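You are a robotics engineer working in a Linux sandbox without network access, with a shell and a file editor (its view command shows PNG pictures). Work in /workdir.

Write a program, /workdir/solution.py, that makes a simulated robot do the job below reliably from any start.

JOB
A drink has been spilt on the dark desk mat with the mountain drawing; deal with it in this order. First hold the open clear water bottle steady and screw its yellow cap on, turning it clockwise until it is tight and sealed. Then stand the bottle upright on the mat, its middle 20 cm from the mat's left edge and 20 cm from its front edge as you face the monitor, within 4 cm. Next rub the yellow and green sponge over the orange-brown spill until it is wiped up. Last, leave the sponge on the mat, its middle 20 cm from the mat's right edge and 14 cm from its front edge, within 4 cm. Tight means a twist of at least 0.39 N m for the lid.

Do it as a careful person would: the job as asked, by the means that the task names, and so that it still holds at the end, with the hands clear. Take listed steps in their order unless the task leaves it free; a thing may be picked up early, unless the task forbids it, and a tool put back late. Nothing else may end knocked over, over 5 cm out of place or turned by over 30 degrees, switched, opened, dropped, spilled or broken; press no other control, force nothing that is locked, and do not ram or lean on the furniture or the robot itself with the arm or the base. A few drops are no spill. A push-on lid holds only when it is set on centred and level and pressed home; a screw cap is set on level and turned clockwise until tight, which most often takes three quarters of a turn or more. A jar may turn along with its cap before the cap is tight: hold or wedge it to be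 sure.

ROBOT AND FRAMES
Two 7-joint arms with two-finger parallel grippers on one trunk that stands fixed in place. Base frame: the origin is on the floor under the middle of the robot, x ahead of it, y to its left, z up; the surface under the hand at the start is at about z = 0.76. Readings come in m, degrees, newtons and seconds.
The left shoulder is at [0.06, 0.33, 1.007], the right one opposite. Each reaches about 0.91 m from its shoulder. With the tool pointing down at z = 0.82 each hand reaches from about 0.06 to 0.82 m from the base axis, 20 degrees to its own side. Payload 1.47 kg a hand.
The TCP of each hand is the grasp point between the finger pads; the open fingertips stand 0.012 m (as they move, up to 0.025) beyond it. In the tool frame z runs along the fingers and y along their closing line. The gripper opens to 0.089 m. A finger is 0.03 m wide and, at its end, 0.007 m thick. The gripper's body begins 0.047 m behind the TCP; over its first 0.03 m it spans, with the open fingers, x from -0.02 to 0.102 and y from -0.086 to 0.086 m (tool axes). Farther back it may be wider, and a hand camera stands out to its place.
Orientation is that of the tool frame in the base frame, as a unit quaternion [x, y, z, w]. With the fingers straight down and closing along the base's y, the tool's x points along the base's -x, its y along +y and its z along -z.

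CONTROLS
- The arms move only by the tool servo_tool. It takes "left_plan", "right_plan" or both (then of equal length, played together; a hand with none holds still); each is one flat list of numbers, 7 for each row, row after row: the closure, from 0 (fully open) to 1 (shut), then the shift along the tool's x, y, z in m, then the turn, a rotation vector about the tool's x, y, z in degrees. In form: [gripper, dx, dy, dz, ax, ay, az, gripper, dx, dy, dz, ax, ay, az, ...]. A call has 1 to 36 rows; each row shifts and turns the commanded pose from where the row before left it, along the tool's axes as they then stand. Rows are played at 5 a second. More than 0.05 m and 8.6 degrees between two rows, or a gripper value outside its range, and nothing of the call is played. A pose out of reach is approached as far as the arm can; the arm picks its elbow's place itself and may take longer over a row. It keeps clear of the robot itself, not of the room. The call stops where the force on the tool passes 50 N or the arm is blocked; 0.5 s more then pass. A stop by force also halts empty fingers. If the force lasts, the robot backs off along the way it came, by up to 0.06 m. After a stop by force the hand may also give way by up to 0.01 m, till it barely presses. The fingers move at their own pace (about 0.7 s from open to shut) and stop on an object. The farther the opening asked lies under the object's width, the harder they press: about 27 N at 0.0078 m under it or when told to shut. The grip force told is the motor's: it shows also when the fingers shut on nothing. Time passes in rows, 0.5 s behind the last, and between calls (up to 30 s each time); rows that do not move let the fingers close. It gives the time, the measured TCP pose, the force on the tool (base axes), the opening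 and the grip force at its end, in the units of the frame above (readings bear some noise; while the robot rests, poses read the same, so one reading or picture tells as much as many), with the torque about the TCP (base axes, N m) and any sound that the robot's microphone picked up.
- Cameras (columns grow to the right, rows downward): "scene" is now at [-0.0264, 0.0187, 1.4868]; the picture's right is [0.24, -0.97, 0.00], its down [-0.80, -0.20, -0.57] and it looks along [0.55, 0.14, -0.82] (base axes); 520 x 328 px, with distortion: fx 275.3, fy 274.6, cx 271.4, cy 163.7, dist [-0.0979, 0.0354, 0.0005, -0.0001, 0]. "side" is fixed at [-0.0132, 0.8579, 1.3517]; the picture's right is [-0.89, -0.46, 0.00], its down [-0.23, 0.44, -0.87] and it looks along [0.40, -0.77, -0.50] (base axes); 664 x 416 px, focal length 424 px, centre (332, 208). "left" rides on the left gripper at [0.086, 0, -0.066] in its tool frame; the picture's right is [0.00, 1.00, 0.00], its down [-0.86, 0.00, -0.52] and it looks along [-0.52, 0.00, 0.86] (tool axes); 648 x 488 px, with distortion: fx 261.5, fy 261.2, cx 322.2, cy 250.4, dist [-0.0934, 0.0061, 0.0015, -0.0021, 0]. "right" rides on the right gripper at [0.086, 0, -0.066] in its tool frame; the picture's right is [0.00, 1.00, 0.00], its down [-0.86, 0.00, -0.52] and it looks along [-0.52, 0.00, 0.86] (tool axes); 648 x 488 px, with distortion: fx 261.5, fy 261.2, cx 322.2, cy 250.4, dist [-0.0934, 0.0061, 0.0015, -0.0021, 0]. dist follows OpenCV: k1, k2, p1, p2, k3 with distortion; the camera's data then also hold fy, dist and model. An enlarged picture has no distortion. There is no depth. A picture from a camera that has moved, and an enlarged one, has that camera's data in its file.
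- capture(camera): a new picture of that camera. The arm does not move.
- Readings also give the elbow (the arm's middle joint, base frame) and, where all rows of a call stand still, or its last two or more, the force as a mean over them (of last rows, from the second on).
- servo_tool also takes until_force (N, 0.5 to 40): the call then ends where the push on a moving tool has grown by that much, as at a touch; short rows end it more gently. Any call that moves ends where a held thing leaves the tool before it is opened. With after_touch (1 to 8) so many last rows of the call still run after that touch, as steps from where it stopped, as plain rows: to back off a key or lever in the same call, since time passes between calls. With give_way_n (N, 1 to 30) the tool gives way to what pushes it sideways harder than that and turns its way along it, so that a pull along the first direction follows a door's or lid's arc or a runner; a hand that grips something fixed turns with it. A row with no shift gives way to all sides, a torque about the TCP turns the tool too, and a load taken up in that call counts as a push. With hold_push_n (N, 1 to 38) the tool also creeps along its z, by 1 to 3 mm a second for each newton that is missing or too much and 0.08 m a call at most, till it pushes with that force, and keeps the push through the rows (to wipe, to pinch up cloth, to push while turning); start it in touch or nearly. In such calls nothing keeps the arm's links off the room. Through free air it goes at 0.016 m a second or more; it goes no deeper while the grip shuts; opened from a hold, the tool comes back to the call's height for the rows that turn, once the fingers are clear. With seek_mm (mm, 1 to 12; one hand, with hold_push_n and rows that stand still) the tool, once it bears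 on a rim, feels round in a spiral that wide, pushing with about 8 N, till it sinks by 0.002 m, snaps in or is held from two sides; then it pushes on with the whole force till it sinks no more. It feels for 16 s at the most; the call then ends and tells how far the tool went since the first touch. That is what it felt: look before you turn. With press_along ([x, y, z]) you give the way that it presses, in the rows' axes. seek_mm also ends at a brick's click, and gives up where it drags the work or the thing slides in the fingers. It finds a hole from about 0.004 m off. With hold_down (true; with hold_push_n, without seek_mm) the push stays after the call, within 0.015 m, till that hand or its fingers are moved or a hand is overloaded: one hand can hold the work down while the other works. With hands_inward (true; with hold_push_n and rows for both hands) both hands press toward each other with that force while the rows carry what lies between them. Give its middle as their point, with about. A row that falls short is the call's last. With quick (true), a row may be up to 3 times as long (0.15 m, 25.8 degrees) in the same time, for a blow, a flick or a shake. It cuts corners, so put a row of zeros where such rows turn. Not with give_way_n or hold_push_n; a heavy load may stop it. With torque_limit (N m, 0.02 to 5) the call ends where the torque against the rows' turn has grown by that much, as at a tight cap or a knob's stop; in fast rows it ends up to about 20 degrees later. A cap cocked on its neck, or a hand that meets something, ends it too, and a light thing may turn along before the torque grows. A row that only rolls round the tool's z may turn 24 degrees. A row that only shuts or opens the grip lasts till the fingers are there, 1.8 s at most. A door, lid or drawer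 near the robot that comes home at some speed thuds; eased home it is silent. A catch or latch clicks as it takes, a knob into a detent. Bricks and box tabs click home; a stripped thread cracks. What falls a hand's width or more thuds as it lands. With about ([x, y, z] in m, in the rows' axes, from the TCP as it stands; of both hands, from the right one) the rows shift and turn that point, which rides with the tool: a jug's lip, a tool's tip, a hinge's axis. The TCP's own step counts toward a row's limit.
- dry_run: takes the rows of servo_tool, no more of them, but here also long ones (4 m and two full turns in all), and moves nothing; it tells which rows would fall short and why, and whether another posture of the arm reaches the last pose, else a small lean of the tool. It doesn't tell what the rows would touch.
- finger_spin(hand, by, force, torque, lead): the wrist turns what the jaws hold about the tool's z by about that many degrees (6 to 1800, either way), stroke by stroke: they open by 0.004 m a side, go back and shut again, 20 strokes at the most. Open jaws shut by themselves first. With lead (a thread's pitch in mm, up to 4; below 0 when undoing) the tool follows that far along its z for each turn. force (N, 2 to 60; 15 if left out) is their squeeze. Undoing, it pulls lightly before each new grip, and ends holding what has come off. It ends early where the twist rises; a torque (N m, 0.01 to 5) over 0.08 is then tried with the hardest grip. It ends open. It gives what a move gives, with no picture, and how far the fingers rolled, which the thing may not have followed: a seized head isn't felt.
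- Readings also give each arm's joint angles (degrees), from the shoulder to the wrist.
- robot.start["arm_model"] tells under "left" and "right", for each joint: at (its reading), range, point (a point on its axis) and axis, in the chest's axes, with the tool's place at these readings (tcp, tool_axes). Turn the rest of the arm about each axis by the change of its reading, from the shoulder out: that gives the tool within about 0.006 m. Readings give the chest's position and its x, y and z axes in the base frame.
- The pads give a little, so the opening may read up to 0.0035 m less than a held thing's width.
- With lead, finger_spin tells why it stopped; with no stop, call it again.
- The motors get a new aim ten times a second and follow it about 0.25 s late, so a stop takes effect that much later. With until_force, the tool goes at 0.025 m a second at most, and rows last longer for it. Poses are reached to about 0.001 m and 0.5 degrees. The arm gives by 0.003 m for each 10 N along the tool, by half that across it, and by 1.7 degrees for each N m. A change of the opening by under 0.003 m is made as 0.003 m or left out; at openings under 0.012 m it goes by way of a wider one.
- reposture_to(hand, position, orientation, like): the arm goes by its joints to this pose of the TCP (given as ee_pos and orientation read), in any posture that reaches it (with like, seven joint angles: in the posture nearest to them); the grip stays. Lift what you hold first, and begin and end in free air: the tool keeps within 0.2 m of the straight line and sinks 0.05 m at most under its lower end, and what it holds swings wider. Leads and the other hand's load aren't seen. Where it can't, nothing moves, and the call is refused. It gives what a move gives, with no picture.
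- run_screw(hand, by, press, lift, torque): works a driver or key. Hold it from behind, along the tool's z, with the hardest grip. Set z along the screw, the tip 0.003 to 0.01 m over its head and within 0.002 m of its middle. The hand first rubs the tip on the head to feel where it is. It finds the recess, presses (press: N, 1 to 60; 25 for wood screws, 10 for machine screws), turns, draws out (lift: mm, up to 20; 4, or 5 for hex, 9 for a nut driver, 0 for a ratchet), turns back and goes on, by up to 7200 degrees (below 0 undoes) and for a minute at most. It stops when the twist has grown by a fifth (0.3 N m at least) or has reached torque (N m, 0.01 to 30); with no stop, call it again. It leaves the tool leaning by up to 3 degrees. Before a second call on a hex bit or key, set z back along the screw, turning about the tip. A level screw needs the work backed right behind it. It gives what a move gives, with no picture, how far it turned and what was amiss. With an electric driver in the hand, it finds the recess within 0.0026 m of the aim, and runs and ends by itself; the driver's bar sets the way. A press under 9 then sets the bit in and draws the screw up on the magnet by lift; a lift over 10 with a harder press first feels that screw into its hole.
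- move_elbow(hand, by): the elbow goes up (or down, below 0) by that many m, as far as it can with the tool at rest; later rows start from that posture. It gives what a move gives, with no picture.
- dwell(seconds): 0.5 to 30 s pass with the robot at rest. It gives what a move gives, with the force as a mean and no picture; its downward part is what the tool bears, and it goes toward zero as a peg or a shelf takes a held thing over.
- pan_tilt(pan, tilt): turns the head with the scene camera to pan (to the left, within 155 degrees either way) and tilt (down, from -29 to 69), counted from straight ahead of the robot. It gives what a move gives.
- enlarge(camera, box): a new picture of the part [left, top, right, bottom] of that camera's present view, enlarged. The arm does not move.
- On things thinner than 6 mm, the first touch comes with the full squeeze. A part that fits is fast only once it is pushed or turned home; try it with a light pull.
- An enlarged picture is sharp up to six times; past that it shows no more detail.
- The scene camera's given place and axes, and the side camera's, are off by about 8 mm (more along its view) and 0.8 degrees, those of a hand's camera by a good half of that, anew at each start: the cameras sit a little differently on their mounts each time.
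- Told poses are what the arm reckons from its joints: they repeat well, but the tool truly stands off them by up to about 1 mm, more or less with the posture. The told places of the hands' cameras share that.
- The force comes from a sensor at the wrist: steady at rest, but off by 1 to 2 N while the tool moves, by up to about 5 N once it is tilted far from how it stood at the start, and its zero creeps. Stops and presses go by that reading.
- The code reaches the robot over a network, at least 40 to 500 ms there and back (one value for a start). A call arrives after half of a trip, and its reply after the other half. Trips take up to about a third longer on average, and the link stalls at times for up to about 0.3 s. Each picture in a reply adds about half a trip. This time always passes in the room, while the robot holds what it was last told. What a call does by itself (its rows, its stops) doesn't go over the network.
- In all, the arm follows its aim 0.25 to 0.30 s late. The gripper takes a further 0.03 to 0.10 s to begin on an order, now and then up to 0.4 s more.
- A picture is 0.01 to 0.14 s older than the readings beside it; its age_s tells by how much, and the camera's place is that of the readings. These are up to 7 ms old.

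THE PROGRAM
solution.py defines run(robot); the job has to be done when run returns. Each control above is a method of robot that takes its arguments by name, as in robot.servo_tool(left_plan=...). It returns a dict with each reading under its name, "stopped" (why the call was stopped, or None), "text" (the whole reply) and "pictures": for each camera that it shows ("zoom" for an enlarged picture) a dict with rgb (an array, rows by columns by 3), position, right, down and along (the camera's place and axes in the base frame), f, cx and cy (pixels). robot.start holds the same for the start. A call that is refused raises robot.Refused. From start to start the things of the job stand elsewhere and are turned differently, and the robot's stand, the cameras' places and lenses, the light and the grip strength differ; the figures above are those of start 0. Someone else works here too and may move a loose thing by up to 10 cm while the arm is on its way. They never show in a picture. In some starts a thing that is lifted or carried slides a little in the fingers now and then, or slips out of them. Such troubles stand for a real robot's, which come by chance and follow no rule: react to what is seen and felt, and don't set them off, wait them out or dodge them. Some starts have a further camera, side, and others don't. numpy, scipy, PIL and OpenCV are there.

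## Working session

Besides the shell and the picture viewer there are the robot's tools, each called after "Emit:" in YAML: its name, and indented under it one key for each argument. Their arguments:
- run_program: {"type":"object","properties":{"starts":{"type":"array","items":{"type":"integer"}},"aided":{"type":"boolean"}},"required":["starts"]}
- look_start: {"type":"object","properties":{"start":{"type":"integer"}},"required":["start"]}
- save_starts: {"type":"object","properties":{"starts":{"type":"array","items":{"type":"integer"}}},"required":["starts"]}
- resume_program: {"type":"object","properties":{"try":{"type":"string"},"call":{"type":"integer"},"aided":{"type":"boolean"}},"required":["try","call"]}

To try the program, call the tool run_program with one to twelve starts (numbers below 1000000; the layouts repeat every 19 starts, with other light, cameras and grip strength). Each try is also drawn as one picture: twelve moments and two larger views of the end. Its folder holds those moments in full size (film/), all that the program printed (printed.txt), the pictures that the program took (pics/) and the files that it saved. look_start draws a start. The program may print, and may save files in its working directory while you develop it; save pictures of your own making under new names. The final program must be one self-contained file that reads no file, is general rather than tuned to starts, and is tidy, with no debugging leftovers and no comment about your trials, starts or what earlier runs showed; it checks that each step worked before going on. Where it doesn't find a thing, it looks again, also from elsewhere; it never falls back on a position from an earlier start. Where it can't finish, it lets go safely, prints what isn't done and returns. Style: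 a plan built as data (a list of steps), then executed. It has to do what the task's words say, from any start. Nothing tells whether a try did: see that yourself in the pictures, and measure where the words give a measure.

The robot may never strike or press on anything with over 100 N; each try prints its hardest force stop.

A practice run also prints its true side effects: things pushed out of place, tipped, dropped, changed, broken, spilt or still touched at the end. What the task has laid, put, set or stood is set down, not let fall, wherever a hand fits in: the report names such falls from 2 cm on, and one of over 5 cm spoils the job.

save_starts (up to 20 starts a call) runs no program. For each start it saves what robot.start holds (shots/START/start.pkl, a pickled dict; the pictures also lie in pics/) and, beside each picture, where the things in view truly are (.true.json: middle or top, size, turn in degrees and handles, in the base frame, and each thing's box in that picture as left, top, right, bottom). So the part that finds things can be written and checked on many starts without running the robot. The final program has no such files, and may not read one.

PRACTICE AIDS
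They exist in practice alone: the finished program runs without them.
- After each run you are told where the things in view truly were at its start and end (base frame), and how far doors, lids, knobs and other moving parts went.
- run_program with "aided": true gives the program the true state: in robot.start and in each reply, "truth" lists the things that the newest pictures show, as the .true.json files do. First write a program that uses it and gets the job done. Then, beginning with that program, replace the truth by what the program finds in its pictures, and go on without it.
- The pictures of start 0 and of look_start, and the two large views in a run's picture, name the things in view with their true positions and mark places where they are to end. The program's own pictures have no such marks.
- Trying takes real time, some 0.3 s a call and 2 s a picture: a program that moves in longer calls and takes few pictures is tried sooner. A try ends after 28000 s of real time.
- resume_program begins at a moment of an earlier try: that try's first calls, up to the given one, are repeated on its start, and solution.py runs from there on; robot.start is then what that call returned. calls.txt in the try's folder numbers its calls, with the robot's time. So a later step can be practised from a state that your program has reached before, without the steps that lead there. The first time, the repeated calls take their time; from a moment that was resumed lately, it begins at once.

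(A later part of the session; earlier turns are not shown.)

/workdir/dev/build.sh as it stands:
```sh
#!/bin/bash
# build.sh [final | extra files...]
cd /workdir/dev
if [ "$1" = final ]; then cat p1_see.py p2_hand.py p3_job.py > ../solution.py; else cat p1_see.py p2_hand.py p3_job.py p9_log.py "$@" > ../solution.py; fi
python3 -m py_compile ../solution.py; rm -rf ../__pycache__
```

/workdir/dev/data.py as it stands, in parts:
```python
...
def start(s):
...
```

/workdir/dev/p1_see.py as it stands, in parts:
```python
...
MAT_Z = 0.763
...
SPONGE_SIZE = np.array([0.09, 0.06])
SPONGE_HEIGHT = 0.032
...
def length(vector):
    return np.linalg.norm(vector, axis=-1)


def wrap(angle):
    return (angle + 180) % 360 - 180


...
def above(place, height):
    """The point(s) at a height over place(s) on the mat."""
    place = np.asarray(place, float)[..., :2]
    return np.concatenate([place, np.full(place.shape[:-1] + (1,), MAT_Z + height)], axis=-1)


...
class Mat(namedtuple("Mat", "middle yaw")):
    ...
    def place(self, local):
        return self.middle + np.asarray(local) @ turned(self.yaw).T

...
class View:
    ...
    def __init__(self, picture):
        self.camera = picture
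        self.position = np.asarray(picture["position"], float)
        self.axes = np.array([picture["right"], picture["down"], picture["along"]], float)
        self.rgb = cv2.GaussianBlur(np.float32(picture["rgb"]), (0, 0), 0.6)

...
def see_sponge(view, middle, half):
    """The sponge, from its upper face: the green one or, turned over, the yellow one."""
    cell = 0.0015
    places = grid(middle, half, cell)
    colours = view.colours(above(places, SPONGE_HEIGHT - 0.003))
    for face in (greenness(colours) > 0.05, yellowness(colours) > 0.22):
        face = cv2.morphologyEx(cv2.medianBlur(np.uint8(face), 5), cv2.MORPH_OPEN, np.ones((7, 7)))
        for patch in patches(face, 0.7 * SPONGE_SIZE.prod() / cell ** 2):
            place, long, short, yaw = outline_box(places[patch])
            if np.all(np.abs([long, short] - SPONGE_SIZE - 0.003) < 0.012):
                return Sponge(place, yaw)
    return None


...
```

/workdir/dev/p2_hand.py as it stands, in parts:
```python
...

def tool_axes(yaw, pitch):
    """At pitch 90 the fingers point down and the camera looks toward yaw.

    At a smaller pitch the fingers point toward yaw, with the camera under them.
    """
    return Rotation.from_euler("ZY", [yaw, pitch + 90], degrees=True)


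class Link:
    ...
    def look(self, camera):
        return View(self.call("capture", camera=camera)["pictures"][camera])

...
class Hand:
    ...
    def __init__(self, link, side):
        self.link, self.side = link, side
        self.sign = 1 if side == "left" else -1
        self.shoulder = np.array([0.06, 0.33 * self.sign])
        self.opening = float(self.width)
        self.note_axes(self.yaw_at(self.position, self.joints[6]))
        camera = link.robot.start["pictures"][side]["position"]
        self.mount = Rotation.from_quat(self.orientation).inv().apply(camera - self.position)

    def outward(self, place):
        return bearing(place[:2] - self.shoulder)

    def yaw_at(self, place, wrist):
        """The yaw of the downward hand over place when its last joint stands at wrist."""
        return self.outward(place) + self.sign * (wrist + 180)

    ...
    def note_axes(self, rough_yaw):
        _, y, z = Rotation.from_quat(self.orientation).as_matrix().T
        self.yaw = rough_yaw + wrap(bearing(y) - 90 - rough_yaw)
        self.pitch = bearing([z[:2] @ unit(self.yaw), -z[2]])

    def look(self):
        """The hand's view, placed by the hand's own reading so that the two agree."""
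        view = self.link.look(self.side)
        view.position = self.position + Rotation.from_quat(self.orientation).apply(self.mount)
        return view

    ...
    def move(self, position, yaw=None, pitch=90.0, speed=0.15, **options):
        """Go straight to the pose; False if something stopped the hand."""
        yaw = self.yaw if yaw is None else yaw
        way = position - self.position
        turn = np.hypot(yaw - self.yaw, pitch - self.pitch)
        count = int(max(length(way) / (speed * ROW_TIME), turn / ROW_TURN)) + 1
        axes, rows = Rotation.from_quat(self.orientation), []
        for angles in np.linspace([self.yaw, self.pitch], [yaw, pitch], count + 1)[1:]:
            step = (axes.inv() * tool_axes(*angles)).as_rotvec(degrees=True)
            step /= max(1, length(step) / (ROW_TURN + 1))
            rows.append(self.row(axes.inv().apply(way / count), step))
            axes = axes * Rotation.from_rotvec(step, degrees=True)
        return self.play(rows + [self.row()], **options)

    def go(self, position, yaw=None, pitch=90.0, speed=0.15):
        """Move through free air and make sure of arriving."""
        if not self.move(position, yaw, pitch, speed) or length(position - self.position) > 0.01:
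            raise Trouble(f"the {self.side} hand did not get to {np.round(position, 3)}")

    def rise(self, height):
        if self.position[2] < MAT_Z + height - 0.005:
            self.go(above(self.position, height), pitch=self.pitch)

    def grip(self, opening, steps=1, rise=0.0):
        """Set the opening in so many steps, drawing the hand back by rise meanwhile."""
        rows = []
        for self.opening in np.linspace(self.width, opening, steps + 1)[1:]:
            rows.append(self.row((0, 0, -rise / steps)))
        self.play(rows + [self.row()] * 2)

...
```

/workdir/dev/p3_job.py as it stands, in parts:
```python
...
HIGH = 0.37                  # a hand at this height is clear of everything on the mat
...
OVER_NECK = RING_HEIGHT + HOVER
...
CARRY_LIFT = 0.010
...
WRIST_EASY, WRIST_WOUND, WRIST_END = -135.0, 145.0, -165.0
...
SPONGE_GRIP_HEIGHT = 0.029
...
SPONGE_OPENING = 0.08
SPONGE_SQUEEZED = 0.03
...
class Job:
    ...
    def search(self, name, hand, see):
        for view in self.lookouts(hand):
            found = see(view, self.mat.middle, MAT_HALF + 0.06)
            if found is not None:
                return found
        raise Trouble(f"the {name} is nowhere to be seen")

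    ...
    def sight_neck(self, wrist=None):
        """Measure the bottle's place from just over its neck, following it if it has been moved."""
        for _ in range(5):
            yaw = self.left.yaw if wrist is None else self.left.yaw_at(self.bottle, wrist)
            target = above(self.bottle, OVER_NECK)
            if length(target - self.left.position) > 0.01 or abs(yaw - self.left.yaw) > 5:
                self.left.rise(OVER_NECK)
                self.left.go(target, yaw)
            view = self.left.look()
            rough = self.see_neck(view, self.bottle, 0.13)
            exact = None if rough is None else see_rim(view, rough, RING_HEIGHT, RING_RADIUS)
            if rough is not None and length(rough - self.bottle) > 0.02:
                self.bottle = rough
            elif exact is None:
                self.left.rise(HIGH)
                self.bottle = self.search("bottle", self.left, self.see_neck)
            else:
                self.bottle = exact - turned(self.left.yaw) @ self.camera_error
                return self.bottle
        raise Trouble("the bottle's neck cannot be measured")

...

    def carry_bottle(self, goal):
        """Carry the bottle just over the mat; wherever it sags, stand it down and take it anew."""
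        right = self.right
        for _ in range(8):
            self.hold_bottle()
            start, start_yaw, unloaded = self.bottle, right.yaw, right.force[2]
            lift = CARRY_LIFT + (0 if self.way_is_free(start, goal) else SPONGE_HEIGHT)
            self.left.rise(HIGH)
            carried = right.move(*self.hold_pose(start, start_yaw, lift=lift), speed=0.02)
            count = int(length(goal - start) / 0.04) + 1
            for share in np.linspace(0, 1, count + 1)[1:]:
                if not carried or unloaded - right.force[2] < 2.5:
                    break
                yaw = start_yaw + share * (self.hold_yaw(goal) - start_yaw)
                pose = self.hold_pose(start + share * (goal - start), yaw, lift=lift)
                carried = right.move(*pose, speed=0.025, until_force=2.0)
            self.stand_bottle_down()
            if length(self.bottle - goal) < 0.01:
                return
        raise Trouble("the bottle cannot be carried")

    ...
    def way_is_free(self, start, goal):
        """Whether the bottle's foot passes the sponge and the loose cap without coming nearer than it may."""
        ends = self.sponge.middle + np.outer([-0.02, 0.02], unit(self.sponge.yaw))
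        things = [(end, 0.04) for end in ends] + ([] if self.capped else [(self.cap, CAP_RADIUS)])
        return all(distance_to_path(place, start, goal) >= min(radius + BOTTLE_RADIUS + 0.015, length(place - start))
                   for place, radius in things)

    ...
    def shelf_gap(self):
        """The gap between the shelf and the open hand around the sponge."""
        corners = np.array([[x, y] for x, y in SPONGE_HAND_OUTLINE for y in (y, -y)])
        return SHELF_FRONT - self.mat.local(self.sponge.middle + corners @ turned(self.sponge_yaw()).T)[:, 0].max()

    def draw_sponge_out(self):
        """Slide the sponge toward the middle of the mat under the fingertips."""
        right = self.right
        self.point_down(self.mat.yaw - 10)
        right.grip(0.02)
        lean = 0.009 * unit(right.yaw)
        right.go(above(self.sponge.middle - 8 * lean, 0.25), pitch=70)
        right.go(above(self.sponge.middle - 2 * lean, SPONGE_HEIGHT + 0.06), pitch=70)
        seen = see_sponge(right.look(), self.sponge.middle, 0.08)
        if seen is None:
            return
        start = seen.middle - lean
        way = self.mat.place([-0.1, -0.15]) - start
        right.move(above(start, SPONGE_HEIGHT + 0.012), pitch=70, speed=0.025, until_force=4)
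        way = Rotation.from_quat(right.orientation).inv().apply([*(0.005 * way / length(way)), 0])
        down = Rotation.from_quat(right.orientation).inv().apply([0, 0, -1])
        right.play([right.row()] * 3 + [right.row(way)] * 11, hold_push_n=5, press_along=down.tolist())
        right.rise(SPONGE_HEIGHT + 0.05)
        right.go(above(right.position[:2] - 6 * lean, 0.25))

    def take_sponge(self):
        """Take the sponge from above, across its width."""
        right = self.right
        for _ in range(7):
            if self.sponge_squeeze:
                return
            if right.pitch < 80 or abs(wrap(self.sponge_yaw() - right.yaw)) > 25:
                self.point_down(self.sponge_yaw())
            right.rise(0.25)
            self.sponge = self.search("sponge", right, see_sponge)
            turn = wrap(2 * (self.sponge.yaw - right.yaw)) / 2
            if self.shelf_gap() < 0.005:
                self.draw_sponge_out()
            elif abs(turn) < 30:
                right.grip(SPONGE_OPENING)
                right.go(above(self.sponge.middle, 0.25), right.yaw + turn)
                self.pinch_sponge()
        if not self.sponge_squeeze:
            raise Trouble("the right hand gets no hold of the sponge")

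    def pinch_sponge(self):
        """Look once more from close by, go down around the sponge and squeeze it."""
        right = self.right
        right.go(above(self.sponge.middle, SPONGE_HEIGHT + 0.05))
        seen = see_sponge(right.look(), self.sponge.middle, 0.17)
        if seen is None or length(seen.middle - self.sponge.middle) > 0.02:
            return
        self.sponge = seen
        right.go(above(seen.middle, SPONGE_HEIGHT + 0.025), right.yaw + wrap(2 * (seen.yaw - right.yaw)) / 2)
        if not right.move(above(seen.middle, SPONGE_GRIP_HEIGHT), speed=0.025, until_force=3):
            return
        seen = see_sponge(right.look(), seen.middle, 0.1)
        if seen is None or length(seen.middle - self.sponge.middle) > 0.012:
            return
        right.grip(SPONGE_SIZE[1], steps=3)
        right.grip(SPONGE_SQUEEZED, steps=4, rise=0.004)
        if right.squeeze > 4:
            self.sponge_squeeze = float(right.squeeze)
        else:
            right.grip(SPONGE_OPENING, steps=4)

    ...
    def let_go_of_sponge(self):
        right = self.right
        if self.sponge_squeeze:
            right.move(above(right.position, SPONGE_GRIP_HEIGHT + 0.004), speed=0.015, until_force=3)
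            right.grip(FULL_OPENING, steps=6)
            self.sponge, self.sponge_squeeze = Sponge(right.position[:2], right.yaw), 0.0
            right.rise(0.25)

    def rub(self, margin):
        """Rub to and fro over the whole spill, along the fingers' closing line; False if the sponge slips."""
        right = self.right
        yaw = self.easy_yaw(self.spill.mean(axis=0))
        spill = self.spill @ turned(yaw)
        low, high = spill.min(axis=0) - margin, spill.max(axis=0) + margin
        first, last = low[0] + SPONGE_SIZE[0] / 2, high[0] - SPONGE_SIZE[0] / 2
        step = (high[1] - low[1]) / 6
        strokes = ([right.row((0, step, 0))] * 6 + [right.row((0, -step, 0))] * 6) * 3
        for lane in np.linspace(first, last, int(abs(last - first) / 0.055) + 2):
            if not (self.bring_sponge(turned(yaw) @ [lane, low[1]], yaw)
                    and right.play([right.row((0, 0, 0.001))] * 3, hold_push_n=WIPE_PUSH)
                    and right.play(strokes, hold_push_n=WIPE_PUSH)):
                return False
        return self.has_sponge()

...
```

View /tmp/v/a.png

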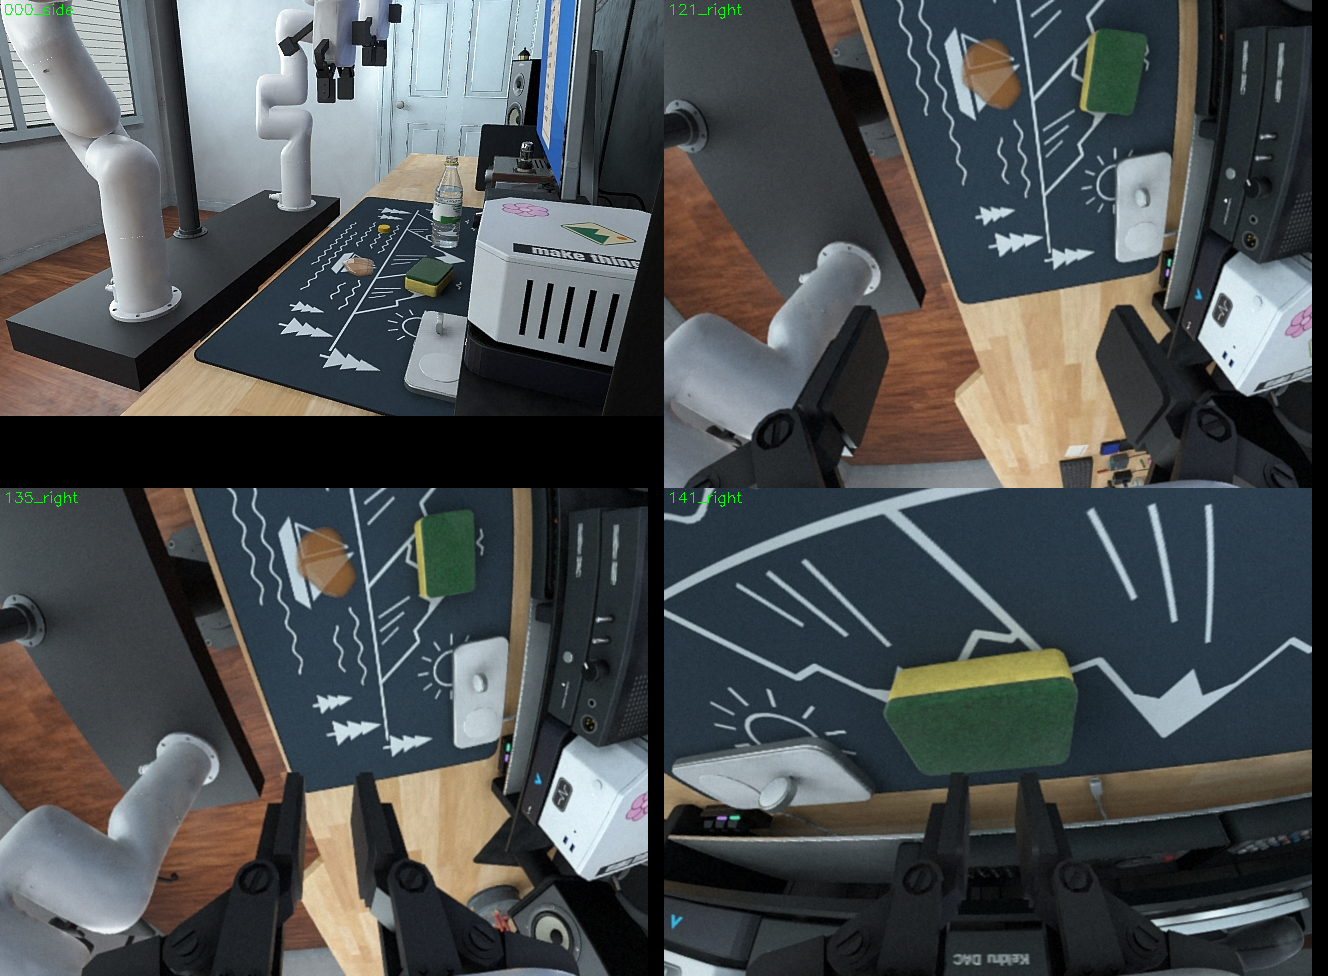

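```bash
cd /workdir/dev; cat > /tmp/ed.py <<'E'
import re
def sub(path, old, new):
    s=open(path).read()
    assert s.count(old)==1,(path,old[:60],s.count(old))
    open(path,'w').write(s.replace(old,new))
def method(path,name,new):
    s=open(path).read()
    m=re.search(r'^    def %s\(.*?(?=^    def |^    # ---|^\S|\Z)'%name,s,re.S|re.M)
    assert m,name
    tail='\n\n' if s[m.end():m.end()+1] not in (' ','') else '\n' if s[m.end():] else ''
    open(path,'w').write(s[:m.start()]+(new.strip('\n')+'\n'+tail if new.strip() else '')+s[m.end():])
P1,P2,P3='/workdir/dev/p1_see.py','/workdir/dev/p2_hand.py','/workdir/dev/p3_job.py'
E
cp /tmp/ed.py /workdir/dev/ed.py
cat > /tmp/e1.py <<'E'
exec(open('/workdir/dev/ed.py').read())
sub(P1,'''    for face in (greenness''','''    slack = 0.011 + 0.0009 / (view.position[2] - MAT_Z - SPONGE_HEIGHT)
    for face in (greenness''')
sub(P1,'- 0.003) < 0.012):','- 0.003) < slack):')
sub(P2,'''def tool_axes(yaw, pitch):
    """At pitch 90 the fingers point down and the camera looks toward yaw.

    At a smaller pitch the fingers point toward yaw, with the camera under them.
    """
    return Rotation.from_euler("ZY", [yaw, pitch + 90], degrees=True)''','''def tool_axes(yaw, pitch, lean=0.0):
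    """At pitch 90 the fingers point down and the camera looks toward yaw.

    At a smaller pitch the fingers point toward yaw, with the camera under them.
    Lean tips the whole hand back toward the robot.
    """
    return Rotation.from_euler("YZY", [-lean, yaw, pitch + 90], degrees=True)''')
sub(P2,'''        self.opening = float(self.width)
''','''        self.opening = float(self.width)
        self.lean = 0.0
''')
sub(P2,'''        _, y, z = Rotation.from_quat(self.orientation).as_matrix().T
''','''        upright = Rotation.from_euler("Y", self.lean, degrees=True) * self.axes
        _, y, z = upright.as_matrix().T
''')
s=open(P2).read().replace('Rotation.from_quat(self.orientation)','self.axes')
open(P2,'w').write(s)
sub(P2,'''    def outward(self, place):''','''    @property
    def axes(self):
        return Rotation.from_quat(self.orientation)

    @property
    def height(self):
        return self.position[2] - MAT_Z

    def outward(self, place):''')
sub(P2,'''        turn = np.hypot(yaw - self.yaw, pitch - self.pitch)
''','''        turn = max(np.hypot(yaw - self.yaw, pitch - self.pitch),
                   np.degrees((self.axes.inv() * tool_axes(yaw, pitch, self.lean)).magnitude()))
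''')
sub(P2,'tool_axes(*angles))','tool_axes(*angles, self.lean))')
sub(P2,'if self.position[2] < MAT_Z + height - 0.005:','if self.height < height - 0.005:')

sub(P3,'''                self.left.rise(OVER_NECK)
                self.left.go(target, yaw)
''','''                self.left.rise(OVER_NECK)
                if self.left.height > OVER_NECK + 0.02:
                    self.left.go(above(self.bottle, self.left.height), yaw)
                self.left.go(target, yaw)
''')
sub(P3,'''            lift = CARRY_LIFT + (0 if self.way_is_free(start, goal) else SPONGE_HEIGHT)
            self.left.rise(HIGH)
''','''            self.watch_from(max(start, goal, key=lambda place: place[1]))
            lift = CARRY_LIFT + (0 if self.way_is_free(start, goal) else SPONGE_HEIGHT)
''')
sub(P3,'''    def carry_bottle(self, goal):''','''    def watch_from(self, place):
        """Have the left hand wait high over place, and see whether the sponge is still where it was."""
        self.left.rise(HIGH)
        self.left.go(above(place, HIGH), self.left.yaw_at(place, WRIST_EASY))
        for view in (self.link.look("scene"), self.left.look()):
            self.sponge = see_sponge(view, self.sponge.middle, 0.18) or self.sponge

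    def carry_bottle(self, goal):''')
method(P3,'draw_sponge_out','''
    def over_sponge(self, height):
        """The point at that height from which the right hand's fingers aim at the sponge."""
        back = np.tan(np.radians(self.right.lean)) * (height - SPONGE_GRIP_HEIGHT)
        return above(self.sponge.middle - [back, 0], height)

    def draw_sponge_out(self):
        """Bring the leaning hand away from the shelf, with the sponge if it has it, and straighten it."""
        right = self.right
        right.move(right.position + [-0.06, 0, 0.008], speed=0.04)
        self.let_go_of_sponge()
        right.rise(0.25)
        right.lean = 0.0
''')
sub(P3,'''            if self.shelf_gap() < 0.005:
                self.draw_sponge_out()
            elif abs(turn) < 30:
                right.grip(SPONGE_OPENING)
                right.go(above(self.sponge.middle, 0.25), right.yaw + turn)
                self.pinch_sponge()
''','''            if abs(turn) < 30:
                right.grip(SPONGE_OPENING)
                if self.shelf_gap() < 0.005:
                    right.lean = np.clip(-700 * self.shelf_gap(), 10, 22)
                right.go(self.over_sponge(0.25), right.yaw + turn)
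                self.pinch_sponge()
                if right.lean:
                    self.draw_sponge_out()
''')
method(P3,'pinch_sponge','''
    def pinch_sponge(self):
        """Go down around the sponge, looking again on the way, and squeeze it if it is still there."""
        right = self.right
        for height in (0.16, SPONGE_HEIGHT + 0.06, SPONGE_HEIGHT + 0.035, SPONGE_GRIP_HEIGHT):
            yaw = right.yaw + wrap(2 * (self.sponge.yaw - right.yaw)) / 2
            right.move(self.over_sponge(height), yaw, speed=0.025, until_force=3)
            seen = see_sponge(right.look(), self.sponge.middle, 0.1)
            if right.height > height + 0.007 or seen is None or length(seen.middle - self.sponge.middle) > 0.02:
                return
            self.sponge = seen
        right.grip(SPONGE_SIZE[1], steps=3, rise=0.001)
        right.grip(SPONGE_SQUEEZED, steps=4, rise=0.003)
        if right.squeeze > 4:
            self.sponge_squeeze = float(right.squeeze)
        else:
            right.grip(SPONGE_OPENING, steps=4)
''')
sub(P3,'* 6) * 3\n','* 6) * 6\n')
E
python3 /tmp/e1.py && ./build.sh
```

```text
(no output)
```

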